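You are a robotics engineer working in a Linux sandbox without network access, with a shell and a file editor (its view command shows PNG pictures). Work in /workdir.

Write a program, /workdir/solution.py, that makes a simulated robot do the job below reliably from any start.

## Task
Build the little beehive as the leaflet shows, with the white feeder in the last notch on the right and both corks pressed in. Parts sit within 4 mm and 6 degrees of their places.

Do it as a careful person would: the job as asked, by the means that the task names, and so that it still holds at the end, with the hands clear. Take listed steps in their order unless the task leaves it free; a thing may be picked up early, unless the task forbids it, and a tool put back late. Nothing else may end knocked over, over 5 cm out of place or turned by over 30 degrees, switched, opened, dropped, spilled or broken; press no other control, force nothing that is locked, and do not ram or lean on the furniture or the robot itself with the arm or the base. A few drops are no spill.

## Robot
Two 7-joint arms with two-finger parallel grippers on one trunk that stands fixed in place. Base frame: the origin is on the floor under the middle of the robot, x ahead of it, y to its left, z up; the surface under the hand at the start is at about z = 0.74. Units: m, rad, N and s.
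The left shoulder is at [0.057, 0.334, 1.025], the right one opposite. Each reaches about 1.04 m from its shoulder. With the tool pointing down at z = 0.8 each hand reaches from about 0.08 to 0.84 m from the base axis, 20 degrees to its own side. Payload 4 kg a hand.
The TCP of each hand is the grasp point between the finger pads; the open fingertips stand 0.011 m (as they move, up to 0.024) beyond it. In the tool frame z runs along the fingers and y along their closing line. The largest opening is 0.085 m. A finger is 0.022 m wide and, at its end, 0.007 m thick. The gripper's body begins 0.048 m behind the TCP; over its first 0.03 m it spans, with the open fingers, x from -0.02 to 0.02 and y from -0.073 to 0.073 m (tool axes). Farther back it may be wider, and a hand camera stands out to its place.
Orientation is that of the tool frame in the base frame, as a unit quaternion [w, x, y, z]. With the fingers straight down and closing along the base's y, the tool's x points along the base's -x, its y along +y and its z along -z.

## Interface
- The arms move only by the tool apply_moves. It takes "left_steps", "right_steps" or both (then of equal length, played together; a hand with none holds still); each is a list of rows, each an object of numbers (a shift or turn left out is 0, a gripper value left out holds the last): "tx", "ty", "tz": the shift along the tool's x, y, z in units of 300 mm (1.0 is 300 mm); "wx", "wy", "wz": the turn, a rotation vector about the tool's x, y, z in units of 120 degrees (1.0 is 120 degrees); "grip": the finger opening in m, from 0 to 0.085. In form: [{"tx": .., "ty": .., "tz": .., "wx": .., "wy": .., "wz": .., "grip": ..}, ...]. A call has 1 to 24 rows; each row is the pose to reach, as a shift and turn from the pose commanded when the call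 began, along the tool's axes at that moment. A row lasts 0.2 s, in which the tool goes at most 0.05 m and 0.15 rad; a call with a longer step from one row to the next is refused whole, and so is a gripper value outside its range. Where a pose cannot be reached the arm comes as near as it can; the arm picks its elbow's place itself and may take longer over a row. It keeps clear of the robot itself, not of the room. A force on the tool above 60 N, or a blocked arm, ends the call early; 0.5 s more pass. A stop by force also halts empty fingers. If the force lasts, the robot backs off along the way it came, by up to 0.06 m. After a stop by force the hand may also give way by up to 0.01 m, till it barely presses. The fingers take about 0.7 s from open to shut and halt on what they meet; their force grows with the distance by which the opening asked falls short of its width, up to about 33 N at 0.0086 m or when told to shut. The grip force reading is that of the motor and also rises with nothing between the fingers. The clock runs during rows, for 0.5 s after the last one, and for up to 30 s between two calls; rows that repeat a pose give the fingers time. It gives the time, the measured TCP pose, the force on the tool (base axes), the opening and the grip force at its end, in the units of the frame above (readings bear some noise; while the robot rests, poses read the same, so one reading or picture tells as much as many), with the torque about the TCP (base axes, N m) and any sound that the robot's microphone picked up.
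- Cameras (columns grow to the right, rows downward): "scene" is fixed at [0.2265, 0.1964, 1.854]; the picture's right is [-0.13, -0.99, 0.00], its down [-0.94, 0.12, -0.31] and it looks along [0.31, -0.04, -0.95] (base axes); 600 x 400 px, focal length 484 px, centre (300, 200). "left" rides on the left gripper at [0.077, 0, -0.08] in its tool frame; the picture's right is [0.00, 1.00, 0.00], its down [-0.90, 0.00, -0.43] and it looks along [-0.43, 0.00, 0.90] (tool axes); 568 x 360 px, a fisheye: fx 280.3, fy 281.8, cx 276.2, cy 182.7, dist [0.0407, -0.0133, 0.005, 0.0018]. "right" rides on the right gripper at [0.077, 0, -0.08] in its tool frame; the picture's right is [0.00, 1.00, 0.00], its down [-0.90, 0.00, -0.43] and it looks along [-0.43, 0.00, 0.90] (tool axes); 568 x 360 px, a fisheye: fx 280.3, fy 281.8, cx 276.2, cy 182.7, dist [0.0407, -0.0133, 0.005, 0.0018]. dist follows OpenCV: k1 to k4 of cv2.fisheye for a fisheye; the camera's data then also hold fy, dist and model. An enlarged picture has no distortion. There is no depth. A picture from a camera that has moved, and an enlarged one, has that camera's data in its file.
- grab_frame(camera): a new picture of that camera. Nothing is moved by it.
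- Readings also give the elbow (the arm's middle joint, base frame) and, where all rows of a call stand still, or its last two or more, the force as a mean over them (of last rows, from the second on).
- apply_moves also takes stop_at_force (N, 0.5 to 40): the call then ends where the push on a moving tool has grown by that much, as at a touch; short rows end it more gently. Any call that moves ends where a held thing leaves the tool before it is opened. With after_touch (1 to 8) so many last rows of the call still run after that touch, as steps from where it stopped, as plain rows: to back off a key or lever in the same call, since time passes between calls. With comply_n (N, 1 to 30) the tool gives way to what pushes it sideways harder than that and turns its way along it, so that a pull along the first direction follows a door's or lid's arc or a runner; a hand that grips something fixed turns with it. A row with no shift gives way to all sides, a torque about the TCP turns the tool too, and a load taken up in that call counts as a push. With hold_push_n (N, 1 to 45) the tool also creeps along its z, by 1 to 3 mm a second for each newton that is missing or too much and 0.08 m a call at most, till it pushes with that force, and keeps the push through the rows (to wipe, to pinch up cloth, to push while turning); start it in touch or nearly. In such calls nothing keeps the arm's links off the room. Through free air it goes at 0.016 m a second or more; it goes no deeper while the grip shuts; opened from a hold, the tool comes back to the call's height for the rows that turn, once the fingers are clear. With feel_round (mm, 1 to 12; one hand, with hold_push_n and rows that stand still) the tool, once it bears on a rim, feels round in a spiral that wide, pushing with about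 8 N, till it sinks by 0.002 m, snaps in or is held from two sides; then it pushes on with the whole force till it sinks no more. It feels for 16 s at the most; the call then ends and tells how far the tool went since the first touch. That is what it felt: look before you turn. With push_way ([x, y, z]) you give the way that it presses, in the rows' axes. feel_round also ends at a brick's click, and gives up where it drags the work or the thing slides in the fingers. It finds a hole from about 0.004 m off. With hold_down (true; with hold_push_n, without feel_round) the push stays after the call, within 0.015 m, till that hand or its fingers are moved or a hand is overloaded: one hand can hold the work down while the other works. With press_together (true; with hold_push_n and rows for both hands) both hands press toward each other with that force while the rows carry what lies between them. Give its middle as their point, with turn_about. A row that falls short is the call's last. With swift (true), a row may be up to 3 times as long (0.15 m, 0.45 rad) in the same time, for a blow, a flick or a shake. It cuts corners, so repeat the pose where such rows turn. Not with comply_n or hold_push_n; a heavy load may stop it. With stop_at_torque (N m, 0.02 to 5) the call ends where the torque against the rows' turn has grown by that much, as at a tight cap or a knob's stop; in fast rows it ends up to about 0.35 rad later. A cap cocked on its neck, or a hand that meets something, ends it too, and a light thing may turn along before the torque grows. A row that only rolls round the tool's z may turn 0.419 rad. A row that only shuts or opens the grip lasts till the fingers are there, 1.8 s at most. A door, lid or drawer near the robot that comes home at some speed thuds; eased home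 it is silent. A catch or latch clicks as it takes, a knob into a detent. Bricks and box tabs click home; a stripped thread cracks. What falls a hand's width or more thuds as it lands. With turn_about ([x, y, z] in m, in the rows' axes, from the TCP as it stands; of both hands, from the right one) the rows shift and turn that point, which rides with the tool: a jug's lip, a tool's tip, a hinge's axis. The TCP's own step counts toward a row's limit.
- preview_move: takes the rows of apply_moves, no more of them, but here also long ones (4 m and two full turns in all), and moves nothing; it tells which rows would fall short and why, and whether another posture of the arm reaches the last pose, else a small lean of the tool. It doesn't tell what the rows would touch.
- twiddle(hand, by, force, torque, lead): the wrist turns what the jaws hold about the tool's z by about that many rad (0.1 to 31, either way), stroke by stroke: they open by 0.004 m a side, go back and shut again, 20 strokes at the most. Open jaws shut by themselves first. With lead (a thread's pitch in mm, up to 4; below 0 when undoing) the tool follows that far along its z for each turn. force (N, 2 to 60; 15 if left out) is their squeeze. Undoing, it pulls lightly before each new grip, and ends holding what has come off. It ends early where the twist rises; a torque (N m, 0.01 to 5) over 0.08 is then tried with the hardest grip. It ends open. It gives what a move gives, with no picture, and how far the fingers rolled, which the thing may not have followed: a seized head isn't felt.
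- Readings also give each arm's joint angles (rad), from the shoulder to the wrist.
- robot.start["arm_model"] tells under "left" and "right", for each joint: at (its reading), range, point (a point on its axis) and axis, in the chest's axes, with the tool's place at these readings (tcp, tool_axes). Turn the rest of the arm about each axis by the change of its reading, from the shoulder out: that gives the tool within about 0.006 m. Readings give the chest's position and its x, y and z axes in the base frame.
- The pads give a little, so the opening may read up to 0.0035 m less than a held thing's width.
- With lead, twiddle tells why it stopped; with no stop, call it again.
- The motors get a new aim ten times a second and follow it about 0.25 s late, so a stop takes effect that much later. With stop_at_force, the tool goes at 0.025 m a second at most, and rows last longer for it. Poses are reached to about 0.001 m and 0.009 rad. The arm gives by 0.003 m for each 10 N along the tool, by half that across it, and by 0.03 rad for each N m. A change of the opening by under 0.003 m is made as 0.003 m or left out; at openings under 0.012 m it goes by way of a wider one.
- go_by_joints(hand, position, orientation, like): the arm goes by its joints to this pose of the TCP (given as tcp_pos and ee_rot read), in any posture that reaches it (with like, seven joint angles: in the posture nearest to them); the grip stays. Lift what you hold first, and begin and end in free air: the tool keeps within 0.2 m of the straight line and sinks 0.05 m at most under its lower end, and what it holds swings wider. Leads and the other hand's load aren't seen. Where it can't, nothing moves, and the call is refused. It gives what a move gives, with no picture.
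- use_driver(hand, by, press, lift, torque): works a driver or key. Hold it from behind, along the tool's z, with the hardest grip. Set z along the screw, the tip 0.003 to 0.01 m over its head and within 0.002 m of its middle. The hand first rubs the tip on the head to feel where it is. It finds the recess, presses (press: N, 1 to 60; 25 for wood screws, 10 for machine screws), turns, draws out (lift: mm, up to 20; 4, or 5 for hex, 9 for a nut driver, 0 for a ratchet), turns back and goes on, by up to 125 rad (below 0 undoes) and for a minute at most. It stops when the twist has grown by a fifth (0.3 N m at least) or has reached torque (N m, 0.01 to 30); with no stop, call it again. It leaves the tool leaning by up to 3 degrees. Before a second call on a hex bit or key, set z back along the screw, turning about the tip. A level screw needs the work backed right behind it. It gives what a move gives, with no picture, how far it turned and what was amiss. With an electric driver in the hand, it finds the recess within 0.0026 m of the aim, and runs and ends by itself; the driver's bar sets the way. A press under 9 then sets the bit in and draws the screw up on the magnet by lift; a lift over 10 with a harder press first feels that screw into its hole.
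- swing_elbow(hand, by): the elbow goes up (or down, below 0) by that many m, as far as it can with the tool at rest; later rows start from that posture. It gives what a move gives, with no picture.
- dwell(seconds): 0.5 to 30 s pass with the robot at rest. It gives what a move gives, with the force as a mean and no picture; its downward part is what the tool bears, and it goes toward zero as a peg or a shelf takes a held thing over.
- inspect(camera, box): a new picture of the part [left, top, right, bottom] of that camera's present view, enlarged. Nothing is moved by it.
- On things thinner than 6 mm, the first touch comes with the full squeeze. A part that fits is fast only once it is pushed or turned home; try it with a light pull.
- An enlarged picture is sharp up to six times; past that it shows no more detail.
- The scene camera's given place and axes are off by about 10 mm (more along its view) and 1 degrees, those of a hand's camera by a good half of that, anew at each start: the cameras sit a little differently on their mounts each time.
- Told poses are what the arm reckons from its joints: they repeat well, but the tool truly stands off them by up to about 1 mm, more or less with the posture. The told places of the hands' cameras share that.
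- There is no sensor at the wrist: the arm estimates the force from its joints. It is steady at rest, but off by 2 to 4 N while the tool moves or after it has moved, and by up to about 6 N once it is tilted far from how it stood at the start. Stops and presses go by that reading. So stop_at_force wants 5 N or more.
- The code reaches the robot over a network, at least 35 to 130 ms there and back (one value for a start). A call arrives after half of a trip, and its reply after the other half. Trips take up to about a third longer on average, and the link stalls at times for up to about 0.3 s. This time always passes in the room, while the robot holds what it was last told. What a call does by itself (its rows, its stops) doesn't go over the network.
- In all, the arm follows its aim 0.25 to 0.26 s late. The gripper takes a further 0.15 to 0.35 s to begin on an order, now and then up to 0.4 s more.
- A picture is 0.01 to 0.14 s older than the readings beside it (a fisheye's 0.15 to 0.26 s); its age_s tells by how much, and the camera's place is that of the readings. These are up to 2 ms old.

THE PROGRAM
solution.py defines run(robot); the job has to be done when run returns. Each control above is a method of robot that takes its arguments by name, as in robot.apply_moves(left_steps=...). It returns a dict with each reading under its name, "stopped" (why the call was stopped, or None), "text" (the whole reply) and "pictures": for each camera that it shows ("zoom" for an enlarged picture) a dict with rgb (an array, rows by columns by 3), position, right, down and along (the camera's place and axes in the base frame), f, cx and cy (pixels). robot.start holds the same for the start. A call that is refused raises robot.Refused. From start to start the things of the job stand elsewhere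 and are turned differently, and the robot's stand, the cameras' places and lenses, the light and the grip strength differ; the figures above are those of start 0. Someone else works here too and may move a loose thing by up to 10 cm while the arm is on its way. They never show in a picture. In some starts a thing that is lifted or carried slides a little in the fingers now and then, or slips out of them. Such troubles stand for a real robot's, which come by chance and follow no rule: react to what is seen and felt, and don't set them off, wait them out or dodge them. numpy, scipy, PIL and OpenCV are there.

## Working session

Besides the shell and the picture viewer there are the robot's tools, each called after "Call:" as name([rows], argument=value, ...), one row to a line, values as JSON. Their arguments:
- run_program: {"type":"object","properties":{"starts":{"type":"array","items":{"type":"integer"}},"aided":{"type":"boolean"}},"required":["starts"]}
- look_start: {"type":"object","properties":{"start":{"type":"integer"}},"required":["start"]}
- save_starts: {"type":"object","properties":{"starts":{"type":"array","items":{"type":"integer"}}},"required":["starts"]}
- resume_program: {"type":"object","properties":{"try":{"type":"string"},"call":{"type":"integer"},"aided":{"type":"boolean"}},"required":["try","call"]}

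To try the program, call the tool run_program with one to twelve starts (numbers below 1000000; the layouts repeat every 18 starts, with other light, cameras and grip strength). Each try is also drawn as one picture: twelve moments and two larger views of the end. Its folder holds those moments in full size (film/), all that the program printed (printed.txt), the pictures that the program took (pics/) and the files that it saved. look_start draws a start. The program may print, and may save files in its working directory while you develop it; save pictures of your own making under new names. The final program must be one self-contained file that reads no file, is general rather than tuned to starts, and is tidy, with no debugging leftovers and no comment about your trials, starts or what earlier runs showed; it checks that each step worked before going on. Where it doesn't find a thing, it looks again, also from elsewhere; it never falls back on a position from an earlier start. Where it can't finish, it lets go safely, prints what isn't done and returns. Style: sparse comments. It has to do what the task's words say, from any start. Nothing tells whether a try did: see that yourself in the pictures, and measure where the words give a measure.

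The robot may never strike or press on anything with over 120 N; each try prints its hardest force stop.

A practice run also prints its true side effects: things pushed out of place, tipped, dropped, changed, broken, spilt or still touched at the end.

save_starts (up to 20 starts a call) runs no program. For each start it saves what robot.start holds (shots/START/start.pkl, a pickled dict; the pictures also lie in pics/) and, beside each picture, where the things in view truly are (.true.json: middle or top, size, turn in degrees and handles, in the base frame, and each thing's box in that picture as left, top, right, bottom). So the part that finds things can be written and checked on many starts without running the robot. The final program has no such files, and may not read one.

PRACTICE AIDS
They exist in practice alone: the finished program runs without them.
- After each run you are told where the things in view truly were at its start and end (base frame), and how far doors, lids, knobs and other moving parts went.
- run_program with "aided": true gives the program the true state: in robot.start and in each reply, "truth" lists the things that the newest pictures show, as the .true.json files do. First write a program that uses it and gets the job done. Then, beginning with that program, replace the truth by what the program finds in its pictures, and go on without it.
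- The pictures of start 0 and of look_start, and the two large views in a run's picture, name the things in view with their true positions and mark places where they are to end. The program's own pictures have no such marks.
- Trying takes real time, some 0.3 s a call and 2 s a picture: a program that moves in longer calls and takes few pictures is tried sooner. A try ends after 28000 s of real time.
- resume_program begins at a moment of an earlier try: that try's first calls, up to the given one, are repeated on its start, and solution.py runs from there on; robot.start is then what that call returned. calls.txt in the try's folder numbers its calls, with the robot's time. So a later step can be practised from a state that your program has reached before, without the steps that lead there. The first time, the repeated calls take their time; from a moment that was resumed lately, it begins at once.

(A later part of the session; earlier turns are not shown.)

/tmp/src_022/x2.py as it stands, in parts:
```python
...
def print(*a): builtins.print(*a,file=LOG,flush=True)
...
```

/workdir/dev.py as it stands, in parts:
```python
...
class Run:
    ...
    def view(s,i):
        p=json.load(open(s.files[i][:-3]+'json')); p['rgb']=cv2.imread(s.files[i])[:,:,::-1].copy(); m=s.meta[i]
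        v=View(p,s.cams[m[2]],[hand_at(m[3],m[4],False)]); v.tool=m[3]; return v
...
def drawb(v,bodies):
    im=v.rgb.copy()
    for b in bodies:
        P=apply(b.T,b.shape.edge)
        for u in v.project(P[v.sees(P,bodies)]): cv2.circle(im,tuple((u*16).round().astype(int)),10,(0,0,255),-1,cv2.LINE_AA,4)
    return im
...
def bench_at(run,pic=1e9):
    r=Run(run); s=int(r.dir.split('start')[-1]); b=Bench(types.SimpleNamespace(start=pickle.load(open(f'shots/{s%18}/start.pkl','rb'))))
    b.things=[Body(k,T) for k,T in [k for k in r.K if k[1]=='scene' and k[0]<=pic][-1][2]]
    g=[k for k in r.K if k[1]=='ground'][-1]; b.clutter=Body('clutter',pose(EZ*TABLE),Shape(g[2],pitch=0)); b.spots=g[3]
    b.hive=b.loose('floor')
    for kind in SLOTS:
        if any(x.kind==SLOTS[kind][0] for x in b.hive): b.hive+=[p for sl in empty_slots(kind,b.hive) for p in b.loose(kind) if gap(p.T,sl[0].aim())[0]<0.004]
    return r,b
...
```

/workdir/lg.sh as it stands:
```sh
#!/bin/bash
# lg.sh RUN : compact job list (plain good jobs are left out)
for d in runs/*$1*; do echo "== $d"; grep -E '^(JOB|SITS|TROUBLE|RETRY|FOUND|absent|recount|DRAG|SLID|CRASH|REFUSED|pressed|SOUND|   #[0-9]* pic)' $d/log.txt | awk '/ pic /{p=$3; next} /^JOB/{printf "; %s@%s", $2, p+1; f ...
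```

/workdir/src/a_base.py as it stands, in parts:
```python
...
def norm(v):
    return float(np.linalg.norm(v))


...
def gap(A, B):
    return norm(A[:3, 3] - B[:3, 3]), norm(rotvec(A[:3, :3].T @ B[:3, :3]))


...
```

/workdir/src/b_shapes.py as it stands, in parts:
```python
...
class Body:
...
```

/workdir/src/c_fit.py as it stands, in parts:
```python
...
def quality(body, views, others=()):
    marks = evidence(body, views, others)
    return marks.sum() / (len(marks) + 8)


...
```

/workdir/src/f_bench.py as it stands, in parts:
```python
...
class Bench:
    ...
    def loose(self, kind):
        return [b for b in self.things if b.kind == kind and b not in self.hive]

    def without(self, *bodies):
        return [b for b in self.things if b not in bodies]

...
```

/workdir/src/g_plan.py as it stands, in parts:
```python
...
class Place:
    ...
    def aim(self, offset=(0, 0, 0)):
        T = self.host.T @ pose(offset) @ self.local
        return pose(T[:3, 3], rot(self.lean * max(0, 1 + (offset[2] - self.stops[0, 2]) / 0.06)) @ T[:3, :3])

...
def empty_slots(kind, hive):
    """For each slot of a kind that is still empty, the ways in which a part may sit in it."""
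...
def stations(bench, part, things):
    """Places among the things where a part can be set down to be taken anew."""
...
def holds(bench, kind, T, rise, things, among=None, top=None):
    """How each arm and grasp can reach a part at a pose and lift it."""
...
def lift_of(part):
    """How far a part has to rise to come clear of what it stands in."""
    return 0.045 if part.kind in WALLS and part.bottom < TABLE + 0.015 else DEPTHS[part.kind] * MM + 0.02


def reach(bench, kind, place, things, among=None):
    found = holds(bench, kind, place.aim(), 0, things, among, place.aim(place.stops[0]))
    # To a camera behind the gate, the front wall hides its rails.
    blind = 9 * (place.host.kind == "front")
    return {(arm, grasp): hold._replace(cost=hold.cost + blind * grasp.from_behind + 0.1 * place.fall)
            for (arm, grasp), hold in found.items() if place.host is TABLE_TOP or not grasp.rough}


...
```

```bash
cd /workdir && cat src/c_fit.py
```

```text
# ---------------------------------------------------------------- pictures

TABLE_HUE = np.array([0.35, 0.10])
HUES = ((TOP, 0.35, 0.10), (TOP, 0.29, 0.07), (WOOD, 0.2, 0.23), (WOOD, 0.11, 0.16), (GREEN, -0.17, 0.28),
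        (YELLOW, 0.2, 0.62), (YELLOW, 0.05, 0.5), (RED, 0.62, 0.05), (WHITE, 0, 0), (OTHER, -0.3, -0.03))


def hue_of(rgb):
    logs = np.log(rgb + 6.0)
    return logs[..., :2] - logs[..., 1:]


def hue_table():
    hues = np.array(HUES)
    grid = np.stack(np.meshgrid(*[np.arange(256) / 100 - 0.8] * 2, indexing="ij"), -1)
    return hues[np.linalg.norm(grid[..., None, :] - hues[:, 1:], axis=-1).argmin(-1), 0].astype(np.uint8)


HUE_TABLE = hue_table()


def pick(image, uv, how=cv2.INTER_LINEAR):
    return cv2.remap(image, np.asarray(uv, np.float32), None, how, borderMode=cv2.BORDER_REPLICATE)


class Camera:
    """What is learnt of a camera: its true pose in its told one, and its colour cast."""

    def __init__(self):
        self.mount, self.cast = np.eye(4), np.zeros(2)

    def balance(self, images):
        pixels = np.vstack([cv2.blur(image, (5, 5))[::5, ::5].reshape(-1, 3) for image in images])
        hues, centre = hue_of(pixels[pixels.max(1) > 60].astype(float)), TABLE_HUE + [0.03, 0]
        for radius in (0.16, 0.13, 0.1, 0.08, 0.06):
            near = np.linalg.norm(hues - centre, axis=1) < radius
            if near.any():
                centre = np.median(hues[near], axis=0)
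        self.cast = centre - TABLE_HUE


class View:
    """A pinhole picture; blinds are the robot's own parts that may stand in it."""

    def __init__(self, picture, camera, blinds=()):
        self.rgb = picture["rgb"]
        self.f, self.centre = picture["f"], np.array([picture["cx"], picture["cy"]]) - 0.5
        u, _, vt = np.linalg.svd(np.array([picture["right"], picture["down"], picture["along"]]).T)
        self.told = pose(picture["position"], u @ vt)
        self.camera, self.blinds, self.slip = camera, list(blinds), np.eye(4)
        self.size = np.array(self.rgb.shape[1::-1])

    @property
    def T(self):
        return self.told @ self.camera.mount @ self.slip

    @cached_property
    def smooth(self):
        return cv2.GaussianBlur(self.rgb.astype(np.float32), (0, 0), 0.7)

    @cached_property
    def labels(self):
        soft = cv2.GaussianBlur(self.smooth, (0, 0), 0.9)
        index = np.clip((hue_of(soft) - self.camera.cast + 0.805) * 100, 0, 255).astype(np.uint8)
        labels = HUE_TABLE[index[..., 0], index[..., 1]]
        labels[soft.max(2) < 22] = OTHER
        labels[(soft[..., 1] > 243) & (soft[..., 2] > 215)] = WOOD | WHITE
        return labels

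    @cached_property
    def grain(self):
        """Edge strength and direction as a double-angle vector, sharp and blurred."""
        gx, gy = (cv2.Sobel(self.smooth, cv2.CV_32F, *d, scale=0.125) for d in ((1, 0), (0, 1)))
        field = np.dstack([(gx * gx - gy * gy).sum(2), 2 * (gx * gy).sum(2)])
        field /= np.linalg.norm(field, axis=2, keepdims=True) + 90
        return field, cv2.GaussianBlur(field, (0, 0), 2.5)

    def project(self, points):
        c = apply(inv(self.T), points)
        return c[..., :2] / np.maximum(c[..., 2:], 1e-3) * self.f + self.centre

    def within(self, uv, border=3):
        return ((uv > border) & (uv < self.size - 1 - border)).all(-1)

    def scale(self, point):
        return self.f / max(0.05, apply(inv(self.T), point)[2])

    def sees(self, points, bodies):
        eye = self.T[:3, 3]
        seen = self.within(self.project(points))
        if not seen.any():
            return seen
        middle = points.mean(0)
        spread = np.linalg.norm(points - middle, axis=1).max()
        for grow, group in ((-2e-5, bodies), (0.002, self.blinds)):
            for body in group:
                if seen.any() and segment_distance(body.middle, eye, middle) < body.shape.radius + spread:
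                    back = inv(body.T)
                    seen[seen] = ~body.shape.hides(apply(back, eye), apply(back, points[seen]), grow)
        return seen

    def cover(self, body):
        mask = np.zeros(self.rgb.shape[:2], np.uint8)
        corners = apply(body.T, body.shape.corners)
        ahead = (apply(inv(self.T), corners)[..., 2] > 0.01).all(1)
        for box in self.project(corners[ahead]):
            cv2.fillConvexPoly(mask, cv2.convexHull(box.round().astype(np.int32)), 255)
        return cv2.dilate(mask, np.ones((5, 5), np.uint8))

    def unexplained(self, bodies):
        """The labels, with 0 where the bodies or the robot account for them."""
        taken = np.zeros_like(self.labels)
        for body in bodies:
            taken |= self.cover(body) & np.uint8(np.bitwise_or.reduce(body.shape.tint) | OTHER)
        for blind in self.blinds:
            taken |= self.cover(blind)
        return self.labels * (self.labels & taken == 0)

    def tinted(self, points, tints):
        return pick(self.labels, self.project(points), cv2.INTER_NEAREST) & tints > 0

    def edges_of(self, body, others):
        """The body's edge points that this picture should show clear of other edges."""
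        points, ways = apply(body.T, body.shape.edge), body.shape.way @ body.T[:3, :3].T
        grazed = np.abs((unit(self.T[:3, 3] - points) @ body.T[:3, :3] * body.shape.bulge).sum(1)) < 0.113
        if norm(self.T[:3, 3] - body.middle) > 0.25:
            grazed &= ~body.shape.faint
        rows = np.flatnonzero(grazed)[self.sees(points[grazed], [body, *others])]
        if len(rows) < 3:
            return rows[:0]
        points, ways = points[rows], ways[rows]
        uv = self.project(points)
        tangent = self.project(points + MM * ways) - uv
        length = np.linalg.norm(tangent, axis=1)
        tangent = unit(tangent)
        i, j = cKDTree(uv).query_pairs(max(4.0, 2.5 * np.median(length)), output_type="ndarray").T
        d = uv[j] - uv[i]
        close = np.abs(d[:, 0] * tangent[i, 1] - d[:, 1] * tangent[i, 0]) < 3
        close &= np.abs((tangent[i] * tangent[j]).sum(1)) > 0.9
        close &= np.linalg.norm(np.cross(points[j] - points[i], ways[i]), axis=1) > 1.4 * MM
        depth = np.linalg.norm(points - self.T[:3, 3], axis=1)
        i, j = i[close], j[close]
        blurred = length * depth / self.f < 0.2 * MM
        blurred[np.where(depth[i] - points[i, 2] > depth[j] - points[j, 2], i, j)] = True
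        return rows[~blurred]

    def faces_of(self, body, others):
        points = apply(body.T, body.shape.face)
        facing = (unit(self.T[:3, 3] - points) * (body.shape.normal @ body.T[:3, :3].T)).sum(1)
        rows = thin(np.flatnonzero(facing > 0.35), 120)
        return rows[self.sees(points[rows], [body, *others])] if len(rows) else rows

    def find_edges(self, points, ways, reach):
        """For each edge point: the picture's normal, and the offset and strength of the likeliest edge along it."""
        uv = self.project(points)
        tangent = self.project(points + MM * ways) - uv
        length = np.linalg.norm(tangent, axis=1, keepdims=True)
        normal = unit(tangent)[:, ::-1] * [-1, 1]
        tangent = unit(tangent) * np.clip(length, 0.7, 3)
        steps = np.arange(-np.ceil(reach) - 2, np.ceil(reach) + 2.5)
        grid = uv[:, None] + steps[:, None] * normal[:, None]
        profile = sum(pick(self.smooth, grid + k * tangent[:, None], cv2.INTER_CUBIC) for k in (-0.8, 0, 0.8)) / 3
        slope = np.linalg.norm(profile[:, 2:] - profile[:, :-2], axis=2) / 2
        before, here, after = slope[:, :-2], slope[:, 1:-1], slope[:, 2:]
        merit = ((here >= before) & (here > after) & (here > 3)) * np.sqrt(np.minimum(here, 30))
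        merit = merit * np.exp(-(steps[2:-2] / reach) ** 2)
        best = np.arange(len(uv)), merit.argmax(1)
        bend = np.minimum(before[best] - 2 * here[best] + after[best], -1e-6)
        offset = steps[2:-2][best[1]] + np.clip((before[best] - after[best]) / (2 * bend), -0.5, 0.5)
        return normal, offset, here[best] * (merit[best] > 0)

    @cached_property
    def lines(self):
        found = [cv2.createLineSegmentDetector().detect(np.ascontiguousarray(self.rgb[..., c]))[0] for c in (0, 1)]
        ends = np.concatenate([[[[0, 0, 20, 0]]], *(f for f in found if f is not None)]).reshape(-1, 2, 2)
        return ends[np.linalg.norm(ends[:, 1] - ends[:, 0], axis=1) > 12]

    def stray_lines(self, bodies, tints):
        """Sight lines to the ends of the straight edges that border on these colours and belong to none of the bodies."""
        drawn = [np.zeros((1, 4))]
        for body in bodies:
            points = apply(body.T, body.shape.edge)
            rows = self.sees(points, bodies)
            uv, ahead = self.project(points[rows]), self.project(points[rows] + MM * body.shape.way[rows] @ body.T[:3, :3].T)
            drawn += [np.c_[uv, 12 * s * unit(ahead - uv)] for s in (1, -1)]
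        a, b = self.lines[:, 0], self.lines[:, 1]
        along, way = np.linspace(a, b, 9)[1:-1], unit(b - a)
        sides = [along + s * way[:, ::-1] * [-1, 1] for s in (3, -3)]
        stray = (cKDTree(np.vstack(drawn)).query(np.dstack([along, 0 * along + 12 * way]))[0] < 3).mean(0) < 0.6
        stray &= np.linalg.norm((pick(self.smooth, sides[0]) - pick(self.smooth, sides[1])).mean(0), axis=1) > 18
        stray &= np.any([(pick(self.labels, uv, cv2.INTER_NEAREST) & tints > 0).mean(0) > 0.5 for uv in sides], axis=0)
        ends = self.lines[stray]
        return unit(np.dstack([(ends - self.centre) / self.f, np.ones(ends.shape[:2])]) @ self.T[:3, :3].T)

    def agreement(self, points, ways, blurred):
        uv = self.project(points)
        t = unit(self.project(points + MM * ways) - uv)
        g = pick(self.grain[blurred], uv)
        return g[..., 0] * (t[..., 1] ** 2 - t[..., 0] ** 2) - g[..., 1] * 2 * t[..., 0] * t[..., 1]


# ---------------------------------------------------------------- fitting shapes to pictures

def best_views(body, views, others, count):
    points = apply(body.T, thin(body.shape.face, 30))
    shares = np.array([v.sees(points, others).mean() for v in views])
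    merit = shares * np.sqrt([v.scale(body.middle) for v in views])
    rays = unit(np.array([v.T[:3, 3] for v in views]) - body.middle)
    chosen = []
    while len(chosen) < count and (merit * (shares > 0.25)).max() > 0:
        k = (merit * (shares > 0.25)).argmax()
        chosen.append(views[k])
        merit *= np.minimum(1, np.linalg.norm(rays - rays[k], axis=1) / 0.35 + 0.3)
        merit[k] = 0
    return chosen


def evidence(body, views, others):
    """How well the pictures bear out each of the body's edge points, from 0 to 1; less where its colours are wrong."""
    edges, colours = [], []
    for view in views:
        rows = view.edges_of(body, others)
        if len(rows):
            points, ways = apply(body.T, body.shape.edge[rows]), body.shape.way[rows] @ body.T[:3, :3].T
            reach = max(2, 1.5 * MM * view.scale(body.middle))
            _, offset, strength = view.find_edges(points, ways, reach)
            aligned = np.clip(view.agreement(points[None], ways[None], False)[0] * 4, 0, 1)
            edges.append(aligned * (strength > 0) * np.exp(-(1.5 * offset / reach) ** 2))
        rows = view.faces_of(body, others)
        if len(rows):
            colours.append(view.tinted(apply(body.T, body.shape.face[None, rows]), body.shape.tint[rows])[0])
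    if not edges or not colours:
        return np.zeros(0)
    return np.concatenate(edges) * min(1, np.concatenate(colours).mean() / 0.8)


def quality(body, views, others=()):
    marks = evidence(body, views, others)
    return marks.sum() / (len(marks) + 8)


def polish(body, views, others, spread, axes=np.eye(3), pivot=None, rounds=5, first=200):
    """Random search for the pose whose edges and colours agree best; spread is its range about the given axes."""
    rng = np.random.default_rng(0)
    pivot = body.middle if pivot is None else pivot
    shape, start = body.shape, body.T
    shown = [(v, thin(v.edges_of(body, others), 90), thin(v.faces_of(body, others), 40)) for v in views]
    shown = [(v, e, f) for v, e, f in shown if len(e) and len(f)]
    if not shown:
        return
    spread = np.array(spread, float)
    elite = np.zeros((1, 6))
    for k in range(rounds):
        count = 160 if k else first
        fresh = elite[rng.integers(len(elite), size=count)] + rng.normal(size=(count, 6)) * spread * 0.5 ** k
        steps = np.vstack([elite, fresh])
        turns = Rotation.from_rotvec(steps[:, 3:] @ axes.T).as_matrix().transpose(0, 2, 1)
        shifts = (pivot + steps[:, :3] @ axes.T)[:, None]
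        score = 0
        for view, e, f in shown:
            points = (apply(start, shape.edge[e]) - pivot) @ turns + shifts
            ways = shape.way[e] @ start[:3, :3].T @ turns
            tints = view.tinted((apply(start, shape.face[f]) - pivot) @ turns + shifts, shape.tint[f])
            score = score + len(e) * (view.agreement(points, ways, k < rounds - 2).mean(1) + 0.6 * tints.mean(1))
        elite = steps[np.argsort(-score)[:8]]
    body.T = nudged(start, np.r_[axes @ elite[0, :3], axes @ elite[0, 3:]], pivot)


class Belief:
    """What is known of a body before a fit: a pose, and its doubt about a pivot along given axes."""

    def __init__(self, body, doubt, axes=np.eye(3), pivot=None, T=None):
        self.body, self.doubt, self.axes = body, np.array(doubt, float), axes
        self.T = body.T if T is None else T
        self.pivot = apply(self.T, body.shape.middle) if pivot is None else pivot

    def rows(self):
        D = self.T @ inv(self.body.T)
        weigh = np.kron(np.eye(2), self.axes.T) / self.doubt[:, None]
        return weigh, weigh @ np.r_[apply(D, self.pivot) - self.pivot, rotvec(D)]


def fit(beliefs, views, others=(), reaches=(3, 2, 1.2, 0.8, 0.8), loose=None):
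    """Draws the bodies' edges onto the pictures' edges; loose gives the doubt of pictures that may move as well."""
    loose = loose or {}
    column = {id(x): 6 * k for k, x in enumerate([*beliefs, *loose])}
    bodies = [b.body for b in beliefs]
    others = [b for b in others if b not in bodies]
    size, shown = 6 * len(column), []
    for k, reach in enumerate(reaches):
        if k in (0, len(reaches) // 2):
            shown = [(b, v, v.edges_of(b.body, [x for x in bodies if x is not b.body] + others))
                     for b in beliefs for v in views]
        H, g = np.zeros((size, size)), np.zeros(size)

        def add(keys, J, r):
            index = np.concatenate([column[id(key)] + np.arange(6) for key in keys])
            H[np.ix_(index, index)] += J.T @ J
            g[index] += J.T @ r
        for belief, view, rows in shown:
            if len(rows) < 3:
                continue
            body, C = belief.body, view.T
            points = apply(body.T, body.shape.edge[rows])
            c = apply(inv(C), points)
            pixels = max(1.8, reach * MM * view.f / np.median(c[:, 2]))
            normal, offset, strength = view.find_edges(points, body.shape.way[rows] @ body.T[:3, :3].T, pixels)
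            weight = np.minimum(strength / 15, 1) / np.sqrt(1 + (offset / (0.3 * pixels)) ** 2) / (0.8 * pixels)
            local = np.c_[normal, -(normal * c[:, :2]).sum(1) / c[:, 2]] * (weight * view.f / c[:, 2])[:, None]
            world = local @ C[:3, :3].T
            J = np.c_[world, np.cross(points - belief.pivot, world)]
            if view in loose:
                add((belief, view), np.c_[J, -local, -np.cross(c, local)], weight * offset)
            else:
                add((belief,), J, weight * offset)
        for belief in beliefs:
            add((belief,), *belief.rows())
        for view, doubt in loose.items():
            weigh = np.diag(1 / np.repeat(doubt, 3))
            add((view,), weigh, -weigh @ np.r_[view.slip[:3, 3], rotvec(view.slip)])
        step = np.linalg.solve(H, g).reshape(-1, 6)
        for belief, d in zip(beliefs, step):
            belief.body.T = nudged(belief.body.T, d, belief.pivot)
        for view, d in zip(loose, step[len(beliefs):]):
            view.slip = view.slip @ pose(d[:3], rot(d[3:]))


class Wireframe:
    """The straight edges in space that three pictures agree on, known bodies left aside."""

    def __init__(self, views, known, tints):
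        self.views = views
        sights, wires = [(v.T[:3, 3], v.stray_lines(known, tints)) for v in views], [np.zeros((0, 2, 3))]
        for eye, rays in sights:
            heights = [self.heights(eye, rays, *other) for other in sights if 0.05 < norm(other[0] - eye) < 0.4]
            for k, ends in enumerate(rays):
                options = [z[k][np.isfinite(z[k]).all(1)] for z in heights]
                options = [z for z in options if len(z)]
                if len(options) > 1:
                    pool = np.vstack(options)
                    votes = sum(np.exp(-((pool[:, None] - z) ** 2).sum(2).min(1) / 0.007 ** 2) for z in options)
                    z = pool[np.linalg.norm(pool - pool[votes.argmax()], axis=1) < 0.007].mean(0)
                    if votes.max() > 1.6 and z.max() > TABLE + 0.005:
                        wires.append((eye + ends * ((z - eye[2]) / ends[:, 2])[:, None])[None])
        self.wires = np.concatenate(wires)

    @staticmethod
    def heights(eye, rays, other_eye, other_rays):
        """For each pair of edges from two pictures: the heights of the first one's ends if they can be the same edge."""
        planes, own = (unit(np.cross(r[:, 0], r[:, 1])) for r in (other_rays, rays))
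        far = (planes @ (other_eye - eye))[:, None] / (np.einsum("nek,mk->nme", rays, planes) + 1e-12)
        points = eye + far[..., None] * rays[:, None]
        along = other_rays[:, 1] - other_rays[:, 0]
        share = np.einsum("nmek,mk->nme", unit(points - other_eye) - other_rays[:, None, 0], along / (along ** 2).sum(1)[:, None])
        overlap = np.ptp(np.clip(share, 0, 1), axis=2) / np.maximum(np.ptp(share, axis=2), 1)
        fits = (overlap > 0.4) & (np.abs(own @ planes.T) < 0.99) & (np.abs(points[..., 2] - TABLE - 0.12) < 0.13).all(2)
        return np.where(fits[..., None], points[..., 2], np.inf)

    def propose(self, shape, count):
        """Poses that lay an edge of the shape along one wire, ranked by how much of the others they account for."""
        lengths = np.linalg.norm(self.wires[:, 1] - self.wires[:, 0], axis=1)
        wires, lengths = (a[lengths < 2 * shape.half.max() + 0.008] for a in (self.wires, lengths))
        if len(wires) < 3:
            return []
        cloud = np.vstack([np.linspace(*wire, int(length / 0.004) + 2) for wire, length in zip(wires, lengths)])
        cloud = cloud[np.unique((cloud / 0.004).round(), axis=0, return_index=True)[1]]
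        corner, size = shape.middle - shape.half - 0.012, (shape.half / MM).astype(int) + 13
        field = np.ones(size, bool)
        field[tuple(((shape.edge - corner) / 0.002).round().astype(int).T)] = False
        field = np.exp(-(ndimage.distance_transform_edt(field) / 2) ** 2)
        rolls = np.array([turn(EZ * a) for a in np.arange(0, 2 * PI, PI / 18)])
        found, used = [], np.full((1, 3), 9.0)
        for k in np.argsort(-lengths):
            middle = wires[k].mean(0)
            if np.linalg.norm(used - middle, axis=1).min() < 0.006 or len(used) > 150:
                continue
            used = np.vstack([used, middle])
            starts = [T for length, T in shape.ribs if lengths[k] - 0.008 < length < 2.5 * lengths[k]]
            near = cloud[np.linalg.norm(cloud - middle, axis=1) < 1.6 * shape.radius]
            for ends in (wires[k], wires[k][::-1]) if starts else ():
                backs = (np.array(starts)[:, None] @ rolls @ inv(along_line(*ends))).reshape(-1, 4, 4)
                for sample, kept in ((80, 120), (600, 6)):
                    local = thin(near, sample) @ backs[:, :3, :3].transpose(0, 2, 1) + backs[:, None, :3, 3]
                    merit = field[tuple(np.clip((local - corner) / 0.002 + 0.5, 0, size - 1).astype(int).T)].mean(0) * len(near)
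                    order = np.argsort(-merit)[:kept]
                    backs, merit = backs[order], merit[order]
                found += zip(merit, inv(backs))
        if not found:
            return []
        merits, poses = (np.array(column) for column in zip(*found))
        return poses[np.argsort(-np.sqrt(merits) * self.likeness(shape, poses))[:count]]

    def likeness(self, shape, poses):
        """A quick score of many poses by edges and colours, in the three pictures that suit each best."""
        edges, faces = thin(np.arange(len(shape.edge)), 100), thin(np.flatnonzero(shape.outward), 40)
        turns, shifts = poses[:, :3, :3].transpose(0, 2, 1), poses[:, None, :3, 3]
        points, ways, skin = shape.edge[edges] @ turns + shifts, shape.way[edges] @ turns, shape.face[faces] @ turns + shifts
        scores = [(np.maximum(v.agreement(points, ways, False), 0) * v.within(v.project(points))).mean(1)
                  * v.tinted(skin, np.bitwise_or.reduce(shape.tint)).mean(1) for v in self.views]
        return np.sort(scores, axis=0)[-3:].sum(0)


class ColourSpace:
    """For each cell over the table, the share of pictures that show a colour there, known bodies left aside."""

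    def __init__(self, views, known, colours, cell=0.004):
        self.cell, self.origin = cell, np.array([0.1, -0.75, TABLE])
        nx, ny, nz = (np.array([1.05, 1.55, 0.18]) / cell).astype(int)
        counts = {c: np.zeros((nz, ny, nx), np.uint8) for c in colours}
        total, top = np.zeros((nz, ny, nx), np.uint8), np.zeros((ny, nx), np.uint8)
        for view in views:
            labels = view.unexplained(known)
            P = np.array([[view.f, 0, view.centre[0]], [0, view.f, view.centre[1]], [0, 0, 1]]) @ inv(view.T)[:3]
            for k in range(nz):
                H = np.c_[P[:, :2] * cell, P @ np.r_[self.origin + EZ * k * cell, 1]]
                layer = cv2.warpPerspective(labels, H, (nx, ny), flags=cv2.INTER_NEAREST | cv2.WARP_INVERSE_MAP)
                total[k] += layer > 0
                for c in colours:
                    counts[c][k] += layer & c > 0
                if k == 0:
                    top += layer & TOP
        self.share = {c: counts[c] / (total + np.float32(0.7)) for c in colours}
        top = ndimage.binary_opening(top > 0.5 * total[0], np.ones((3, 3))).astype(np.uint8)
        patches = ndimage.label(top)[0]
        top[np.bincount(patches.ravel())[patches] * cell ** 2 < 0.002] = 0
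        if top.any():
            cv2.fillConvexPoly(top, cv2.convexHull(cv2.findNonZero(top)), 1)
        self.inland = ndimage.distance_transform_edt(top) * cell

    def spots(self, mask):
        return self.origin + self.cell * np.c_[np.argwhere(mask)[:, ::-1], np.zeros(mask.sum())]

    def propose(self, shape, rests, count):
        """The likeliest poses of a shape; rests are the poses it may have over the origin."""
        main = np.bincount(shape.tint[shape.outward]).argmax()
        nz, ny, nx = self.share[main].shape
        likely = ndimage.maximum_filter(self.share[main].max(0) > 0.45, int(2 * shape.half.min() / self.cell) + 3)
        likely = ndimage.binary_fill_holes(likely) & (self.inland > 0)
        stride = 1 if shape.radius < 0.12 else 2
        ys, xs = (stride * a for a in np.nonzero(likely[::stride, ::stride]))
        found = []
        for rest in rests:
            rise = shape.normal @ rest[2, :3]
            usable = shape.outward & (rise > -0.3) & (apply(rest, shape.face)[:, 2] < TABLE + nz * self.cell)
            inner = thin(np.flatnonzero(usable), 160)
            outer = thin(np.flatnonzero(usable & (rise < 0.75)), 100)
            points = apply(rest, np.vstack([(shape.face - 0.001 * shape.normal)[inner],
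                                            (shape.face + 0.009 * shape.normal)[outer]]))
            cells = np.round((points - EZ * TABLE) / self.cell).astype(int)
            offsets = (np.clip(cells[:, 2], 0, nz - 1) * ny + cells[:, 1]) * nx + cells[:, 0]
            tints = np.r_[shape.tint[inner], [main] * len(outer)]
            weights = np.r_[np.full(len(inner), 1 / len(inner)), np.full(len(outer), -0.7 / len(outer))]
            spots = ys * nx + xs
            for step, kept in ((12, 2500), (4, 400), (1, 150)):
                score = sum(weights[r] * self.share[tints[r]].take(spots + offsets[r], mode="clip")
                            for r in range(0, len(offsets), step))
                order = np.argsort(-score)[:kept]
                spots, score = spots[order], score[order]
            found += [(merit, spot % nx, spot // nx, rest) for merit, spot in zip(score, spots) if merit > 0.12]
        poses, middles = [], np.full((1, 3), 9.0)
        for _, x, y, rest in sorted(found, key=lambda f: -f[0])[:6000]:
            T = shifted(rest, np.r_[self.origin[:2] + self.cell * np.array([x, y]), 0])
            if np.linalg.norm(middles - apply(T, shape.middle), axis=1).min() > max(0.02, 0.25 * shape.radius):
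                poses.append(T)
                middles = np.vstack([middles, apply(T, shape.middle)])
                if len(poses) == count:
                    break
        return poses
```

```bash
cd /workdir && for s in 224 227; do awk '/^JOB roof/{f=1} f' runs/024_start$s/log.txt | head -22 | cut -c1-170; done
cat > t60.py <<'E'
from dev import *
ims=[]
for run in ('024_start224','024_start227'):
    r=Run(run)
    sc=[k for k in r.K if k[1]=='scene' and k[2][0][0]=='roof'][:2]
    T0=sc[0][2][0][1]
    for k in sc:
        v=r.view(k[0]); b=Body('roof',T0); oth=[Body(a,T) for a,T in k[2][1:]]
        print(run,k[0],'q at first pose',quality(b,[v],oth),'q fitted',quality(Body('roof',k[2][0][1]),[v],oth))
        ims.append(drawb(v,[b]))
h=max(i.shape[0] for i in ims)
cv2.imwrite('v/m.png',np.vstack([np.hstack(ims[:2]),np.hstack(ims[2:])])[:,:,::-1])
E
timeout 200 python3 -u t60.py
```

```text
JOB roof [ 0.624 -0.345  0.767] to floor right 1.2 0.016 [0. 0.]
   #673 1140s/1867 r jgo [ 570.     0.4 1017.1] F [ 0.3 -1.1 -0.6] o 0.0852 q [ 0.59  0.77  0.05  0.81 -0.04  1.57 -2.13]
   #674 pic 203
hive 0.7204327576151243 [-0.1 -0.7 -0.1] [-0.3  0.1  0.1]
   #675 1144s/1872 r jgo [ 624.6 -345.2  925.7] F [-0.3  0.4 -0.2] o 0.0852 q [-0.01  0.7   0.04  1.23 -0.04  1.22 -1.5 ]
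   #676 1145s/1873 r move [ 624.2 -345.5  891.7] F [ 1.3  0.5 -0.4] o 0.0852
   #677 pic 204
spot roof 0.89 [-0.5  1.2 -0.9] [-0.1 -0.3  0.1]
   #678 1147s/1876 r grip 0.040 [ 624.1 -345.3  891.2] F [ 1.3  0.1 -0.5] o 0.0404
   #679 1150s/1880 r move stop_at_f=7.0 [ 622.6 -343.9  839.4] F [ 1.2  0.8 -0.9] o 0.0404
   #680 pic 205
spot roof 0.49 [-4.2 -8.8  0.4] [-0.   0.1 -1.9]
   #681 1151s/1883 r move stop_at_f=7.0 [ 618.8 -352.2  834.4] F [-0.3  0.3 -0.7] o 0.0404
   #682 1153s/1884 r move stop_at_f=7.0 [ 618.6 -352.6  811.6] F [ 1.2  0.6 -0.2] o 0.0404
   #683 1155s/1885 r move stop_at_f=7.0 [ 618.9 -353.   799.9] F [0.9 1.2 0.2] o 0.0404
   #684 1156s/1886 r grip 0.000 [ 618.9 -352.9  800.1] F [1.2 1.4 0.3] o 0.016
   #685 1158s/1889 r move stop_at_f=12 [ 618.7 -352.6  844.2] F [ 0.   0.1 -4.3] o 0.016
   #686 1160s/1892 r move [ 619.3 -352.6 1003.9] F [ 0.8 -0.1 -5.3] o 0.016
   #687 1163s/1895 r jgo [ 569.6    0.7 1011.9] F [ 0.5 -0.7 -3.1] o 0.016 q [ 0.58  0.78  0.01  0.81 -0.01  1.56 -2.14]
   #688 1163s/1896 r move [570.1   0.9 978.9] F [ 0.6 -1.  -1.8] o 0.016
   #689 pic 206
SLID roof [-5.7  0.6  0.6] [-0.2 -4.8  0. ]
JOB roof [ 0.566 -0.206  0.767] to floor right 1.2 0.016 [0. 0.]
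   #639 1125s/1699 r jgo [ 539.5   75.2 1016.8] F [ 0.4 -0.5 -2. ] o 0.0849 q [ 0.7   0.84  0.02  0.65 -0.01  1.64 -2.4 ]
   #640 pic 201
hive 0.6806212558232931 [ 0.4 -0.3 -0.1] [-0.2  0.1  0.1]
   #641 1128s/1705 r jgo [ 565.4 -207.   926.3] F [ 1.1 -0.8  0.5] o 0.0849 q [ 0.24  0.6   0.01  1.43 -0.01  1.12 -1.81]
   #642 1129s/1705 r move [ 566.4 -206.7  891.7] F [ 0.8  0.8 -0.7] o 0.0853
   #643 pic 202
spot roof 0.89 [-0.2  1.3 -0.5] [-0.1 -0.3  0.2]
   #644 1131s/1708 r grip 0.040 [ 566.1 -207.1  891.2] F [ 0.6  0.8 -0.9] o 0.04
   #645 1134s/1711 r move stop_at_f=7.0 [ 564.7 -205.7  840.2] F [1.1 1.3 0.8] o 0.04
   #646 pic 203
spot roof 0.63 [ 6.6 -7.1 -0.1] [-0.   0.   1.6]
   #647 1136s/1715 r move stop_at_f=7.0 [ 571.7 -212.1  833.8] F [ 1.  -0.1 -0.2] o 0.04
   #648 1138s/1716 r move stop_at_f=7.0 [ 571.5 -212.3  811.9] F [0.7 0.  0.9] o 0.04
   #649 1139s/1718 r move stop_at_f=7.0 [ 571.6 -212.4  799.9] F [ 1.1 -0.2 -0.3] o 0.04
   #650 1141s/1719 r grip 0.000 [ 571.7 -212.5  800.2] F [ 1.6 -0.1  1.1] o 0.0161
   #651 1143s/1722 r move stop_at_f=12 [ 571.6 -212.4  844.4] F [ 0.6  0.2 -3.6] o 0.0161
   #652 1145s/1725 r move [ 572.1 -212.5 1004.4] F [ 1.1  0.5 -4.7] o 0.0161
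   #653 1148s/1729 r jgo [ 540.2   76.4 1011.3] F [ 0.5  0.2 -3.8] o 0.0161 q [ 0.72  0.85  0.04  0.66 -0.03  1.64 -2.39]
   #654 1148s/1731 r move [540.5  75.7 976.9] F [ 1.4  1.1 -3.3] o 0.0161
   #655 pic 204
SLID roof [-1.2  0.8  2.5] [ 0.  -3.9 -0. ]
024_start224 204 q at first pose 0.8946808592434167 q fitted 0.8946808592434167
024_start224 205 q at first pose 0.014210833001539037 q fitted 0.4856953629615675
024_start227 202 q at first pose 0.8853186457224521 q fitted 0.8853186457224521
024_start227 203 q at first pose 0.10575656289322934 q fitted 0.6291031733212828
```

View /workdir/v/m.png

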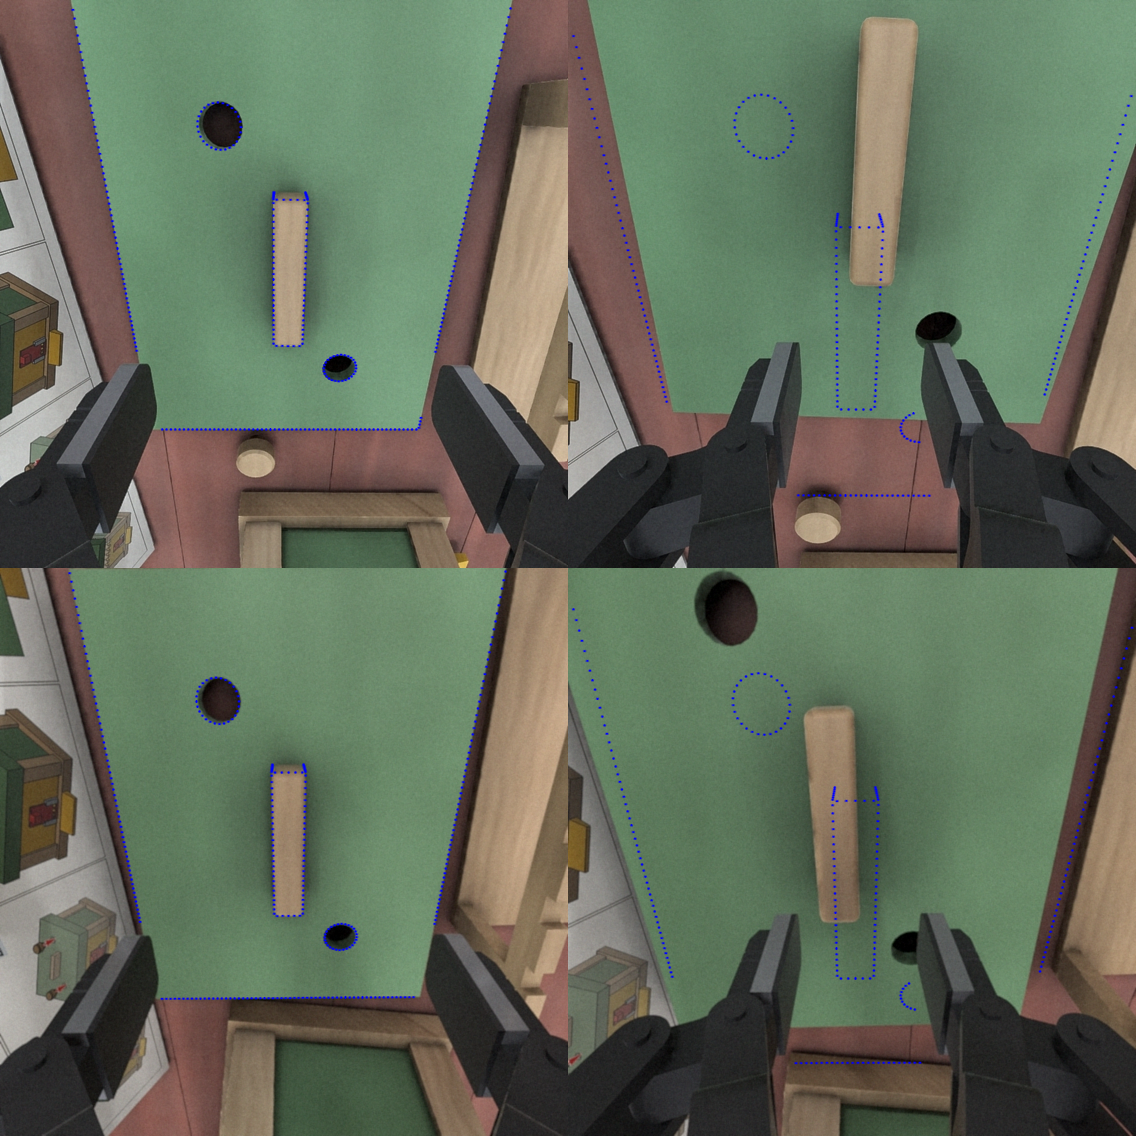

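```bash
cd /workdir && cat > t61.py <<'E'
import glob,re,numpy as np,collections
rows=[]
for f in sorted(glob.glob('runs/01[6-9]_*/log.txt')+glob.glob('runs/02[0-9]_*/log.txt')):
    job=None
    for l in open(f):
        if l.startswith('JOB'): job=dict(run=f.split('/')[1],kind=l.split()[1],spots=[],held=[],pic=pic,tr=''); rows.append(job)
        elif ' pic ' in l: pic=int(l.split()[-1])
        elif job and l.startswith('spot'):
            n=[float(x) for x in re.findall(r'-?\d+\.?\d*',l)]; job['spots'].append((n[0],np.linalg.norm(n[1:4]),np.linalg.norm(n[4:7])))
        elif job and l.startswith('   held'): job['held'].append(float(l.split()[1]))
        elif job and l.startswith('TROUBLE'): job['tr']=l[8:50].strip()
by=collections.defaultdict(list)
for j in rows:
    if len(j['spots'])==2: by[j['kind']].append((*j['spots'][0],*j['spots'][1],j['spots'][1][0]-j['spots'][0][0],j['held'][0] if j['held'] else np.nan))
np.set_printoptions(precision=2,suppress=True,linewidth=200)
print('cols q1 d1 a1 q2 d2 a2 dq held')
for k,v in by.items():
    v=np.array(v); print(k,len(v),np.nanpercentile(v,3,axis=0),np.nanpercentile(v,50,axis=0),np.nanpercentile(v,97,axis=0))
print()
for j in rows:
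    s=j['spots']
    if s and (s[0][1]>6 and s[0][0]>=0.4 and j['kind']!='post' or len(s)==2 and (s[1][1]>2.5 or s[1][0]<s[0][0]-0.17)):
        print(j['run'],j['kind'],j['pic']+1,np.array(s).round(2).tolist(),j['held'][:2],j['tr'])
E
timeout 100 python3 -u t61.py
```

```text
cols q1 d1 a1 q2 d2 a2 dq held
gate 90 [ 0.78  0.32  0.2   0.78  0.1   0.   -0.04  0.66] [0.88 1.14 0.83 0.88 0.33 0.14 0.   0.84] [0.93 3.49 2.62 0.93 1.63 1.01 0.05 0.92]
screen 45 [ 0.8   0.26  0.05  0.8   0.1   0.   -0.1   0.77] [ 0.92  0.67  0.28  0.9   0.3   0.1  -0.03  0.87] [0.96 1.38 0.54 0.94 0.67 0.21 0.01 0.91]
post 193 [ 0.78  0.37  0.1   0.75  0.1   0.   -0.08  0.66] [ 0.89  0.97  0.32  0.89  0.33  0.14 -0.01  0.88] [0.95 1.97 1.08 0.95 1.03 0.52 0.06 0.92]
side 81 [ 0.88  0.29  0.    0.85  0.1   0.   -0.06  0.74] [ 0.93  0.79  0.14  0.92  0.3   0.1  -0.01  0.87] [0.94 3.67 3.7  0.94 1.11 0.52 0.03 0.92]
back 38 [ 0.9   0.25  0.01  0.89  0.1   0.   -0.03  0.74] [ 0.93  0.83  0.2   0.92  0.32  0.1  -0.01  0.83] [0.94 2.7  0.71 0.94 1.43 0.2  0.02 0.88]
front 38 [ 0.89  0.24  0.1   0.85  0.1   0.   -0.06  0.81] [ 0.91  0.8   0.24  0.9   0.29  0.   -0.01  0.86] [0.94 2.87 1.17 0.93 1.31 0.29 0.03 0.89]
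frame 181 [ 0.79  0.31  0.    0.76  0.1   0.   -0.09  0.7 ] [ 0.87  0.96  0.22  0.84  0.28  0.1  -0.02  0.81] [0.93 2.56 0.55 0.91 0.53 0.18 0.02 0.86]
feeder 37 [ 0.79  0.42  0.1   0.79  0.1   0.   -0.04  0.67] [ 0.85  0.94  0.22  0.85  0.24  0.1  -0.01  0.77] [0.89 2.01 0.42 0.87 0.46 0.14 0.03 0.82]
roof 37 [ 0.88  0.65  0.    0.65  0.14  0.   -0.24  0.56] [ 0.91  1.35  0.3   0.88  0.37  0.1  -0.03  0.79] [0.92 2.95 0.43 0.93 8.98 1.49 0.02 0.9 ]
cork 70 [ 0.55  0.23  0.    0.41  0.1   0.   -0.14  0.43] [ 0.78  0.96  0.1   0.77  0.33  0.   -0.02  0.69] [ 0.85  3.66 11.3   0.86  3.8   9.72  0.05  0.76]

017_start12 gate 22 [[0.79, 0.81, 0.65], [0.81, 4.2, 5.34]] [] the fingers met something beside the gate
017_start12 front 112 [[0.9, 0.47, 0.14], [0.85, 3.11, 1.81]] [0.86, 0.88] 
017_start16 side 75 [[0.9, 7.69, 4.36], [0.77, 5.9, 3.36]] [0.9, 0.9] 
017_start4 post 55 [[0.95, 1.24, 0.36], [0.0, 0.0, 0.0]] [] the post is not where it was
018_start10 cork 221 [[0.55, 0.67, 0.0], [0.52, 3.85, 31.2]] [] the cork lies otherwise than it seemed
018_start10 cork 235 [[0.55, 11.87, 31.42]] [] 
018_start10 cork 236 [[0.69, 6.1, 19.7], [0.63, 2.71, 4.2]] [] the fingers did not close on the cork
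018_start12 gate 28 [[0.42, 66.6, 176.22]] [] 
018_start13 front 104 [[0.92, 6.69, 0.45], [0.89, 1.32, 0.22]] [0.83, 0.83] 
022_start0 gate 22 [[0.91, 0.79, 0.14], [0.0, 0.51, 0.2]] [] the gate is not where it was
022_start8 cork 296 [[0.77, 0.58, 0.0], [0.76, 3.05, 8.87]] [0.52, 0.54] 
023_start19 post 69 [[0.86, 1.46, 0.28], [0.03, 0.14, 0.1]] [] the post is not where it was
023_start22 post 65 [[0.61, 0.41, 0.24], [0.89, 8.64, 4.18]] [0.91, 0.86] 
023_start29 side 111 [[0.9, 6.08, 2.71], [0.9, 0.37, 0.2]] [] dropped
023_start30 gate 160 [[0.91, 22.03, 23.07]] [] 
023_start30 cork 329 [[0.75, 0.97, 0.1], [0.73, 3.85, 10.06]] [0.45, 0.48] 
023_start30 cork 338 [[0.72, 3.34, 11.37], [0.58, 5.1, 7.83]] [0.48, 0.43] 
023_start30 cork 346 [[0.86, 25.73, 179.1]] [] 
023_start31 cork 238 [[0.8, 26.62, 176.53]] [] 
023_start31 cork 245 [[0.77, 5.77, 10.3], [0.8, 3.06, 9.78]] [] GIVEUP cork no way was found to take the c
024_start219 screen 22 [[0.92, 0.42, 0.3], [0.21, 0.17, 0.3]] [] the screen is not where it was
024_start220 cork 217 [[0.84, 0.85, 0.0], [0.0, 0.2, 0.0]] [] the cork is not where it was
024_start224 roof 203 [[0.89, 1.58, 0.33], [0.49, 9.76, 1.9]] [0.56, 0.5] the roof slipped out
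024_start227 roof 201 [[0.89, 1.41, 0.37], [0.63, 9.69, 1.6]] [0.56, 0.56] 
```

```bash
cd /workdir && grep -h '^TROUBLE' runs/01[7-9]_*/log.txt runs/02[0124]_*/log.txt | sort | uniq -c | sort -rn; ./lg.sh 024_start224; ./lg.sh 024_start230; ./lg.sh 024_start222; cat ed.py
cat > t62.py <<'E'
from dev import *
r,b=bench_at('024_start224')
print([x.kind for x in b.hive]); roof=b.loose('roof')[0]; sl=empty_slots('roof',b.hive)
print(gap(roof.T,sl[0][0].aim()),gap(roof.T,sl[0][1].aim()),roof.T)
print(len(holds(b,'roof',roof.T,lift_of(roof),b.without(roof))))
print([len(reach(b,'roof',p,b.things)) for p in sl[0]],[len(reach(b,'roof',p,b.without(roof))) for p in sl[0]],len(stations(b,roof,b.without(roof))))
E
timeout 200 python3 -u t62.py
```

```text
     12 TROUBLE a part slipped out
      2 TROUBLE the cork is not where it was
      1 TROUBLE the side does not go in
      1 TROUBLE the screen is not where it was
      1 TROUBLE the roof slipped out
      1 TROUBLE the post is not where it was
      1 TROUBLE the gate is not where it was
      1 TROUBLE the gate does not go in
      1 TROUBLE the frame is not seen in its place
      1 TROUBLE the frame does not go in
      1 TROUBLE the fingers met something beside the gate
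      1 TROUBLE the fingers did not close on the cork
      1 TROUBLE the cork lies otherwise than it seemed
      1 TROUBLE the cork is not seen in its place
== runs/024_start224
 |FOUND  []; cork@22>table; screen@28; post@35; post@42; post@52; post@62 sits(6.1,q0.71); post@72; side@79; side@91; back@103; front@115; gate@130>rack; gate@139>front; gate@141>front sits(2.9,q0.71); frame@152; frame@160; frame@168; frame@176; frame@185; feeder@194; roof@203 slid(-6,1,-5°) RETRY(16) slid(9,0,-6°) RETRY(16) slid(-2,-1,-4°) |TROUBLE the roof slipped out |absent ['cork'] |recount [] |recount []
== runs/024_start230
 |FOUND  frame 0.65 frame 0.66 frame 0.64 frame 0.64 feeder 0.56 back 0.65 []; screen@22; post@32; post@41; post@51; post@59; side@67; side@79; back@92; front@107; gate@119>strip RETRY(22) slid(-1,0,-0°) RETRY(22) slid(-0,-0,0°) RETRY(22) slid(0,0,0°) RETRY(22) slid(-0,0,0°) RETRY(22) slid(-0,-0,-0°); gate@151>front; frame@161; frame@169; frame@180; frame@191; frame@199; feeder@207; roof@215; cork@229>roof; cork@238>roof pressed(True,True) pressed(True,True)
== runs/024_start222
 |FOUND  []; cork@22>table; screen@28 slid(-2,8,-0°) slid(1,13,0°) slid(1,3,0°) slid(1,7,0°) slid(1,10,0°) slid(0,23,0°); post@40; post@47; post@57; post@67>strip; post@75; side@82; side@94; back@106; front@118; gate@130>strip; gate@139>front |REFUSED [1.081 0.271 0.    1.772 0.528 0.945 1.752]; frame@149; frame@160; frame@168; frame@176; frame@184; feeder@194; roof@206; cork@219>roof; cork@226>roof pressed(True,True) pressed(True,True)
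def sub(f,a,b,n=1):
    p=f'/workdir/src/{f}.py'; s=open(p).read()
    assert s.count(a)>=1,(f,a[:60])
    assert n==0 or s.count(a)==n,(f,s.count(a),a[:60])
    open(p,'w').write(s.replace(a,b))
def cut(f,a,z,b):
    "replace from a up to (not including) z"
    p=f'/workdir/src/{f}.py'; s=open(p).read(); assert s.count(a)==1,(f,s.count(a),a)
    i=s.index(a); j=s.index(z,i+1) if z else len(s)
    open(p,'w').write(s[:i]+b+s[j:])
['floor', 'screen', 'post', 'post', 'post', 'post', 'side', 'side', 'back', 'front', 'gate', 'frame', 'frame', 'frame', 'frame', 'frame', 'feeder']
(0.059320819384286155, 3.0935379435953596) (0.059320819384286155, 0.12832717593082466) [[-0.05 -1.   -0.    0.57]
 [ 0.99 -0.05 -0.11 -0.06]
 [ 0.11 -0.01  0.99  0.87]
 [ 0.    0.    0.    1.  ]]
14
[0, 0] [12, 12] 16
```

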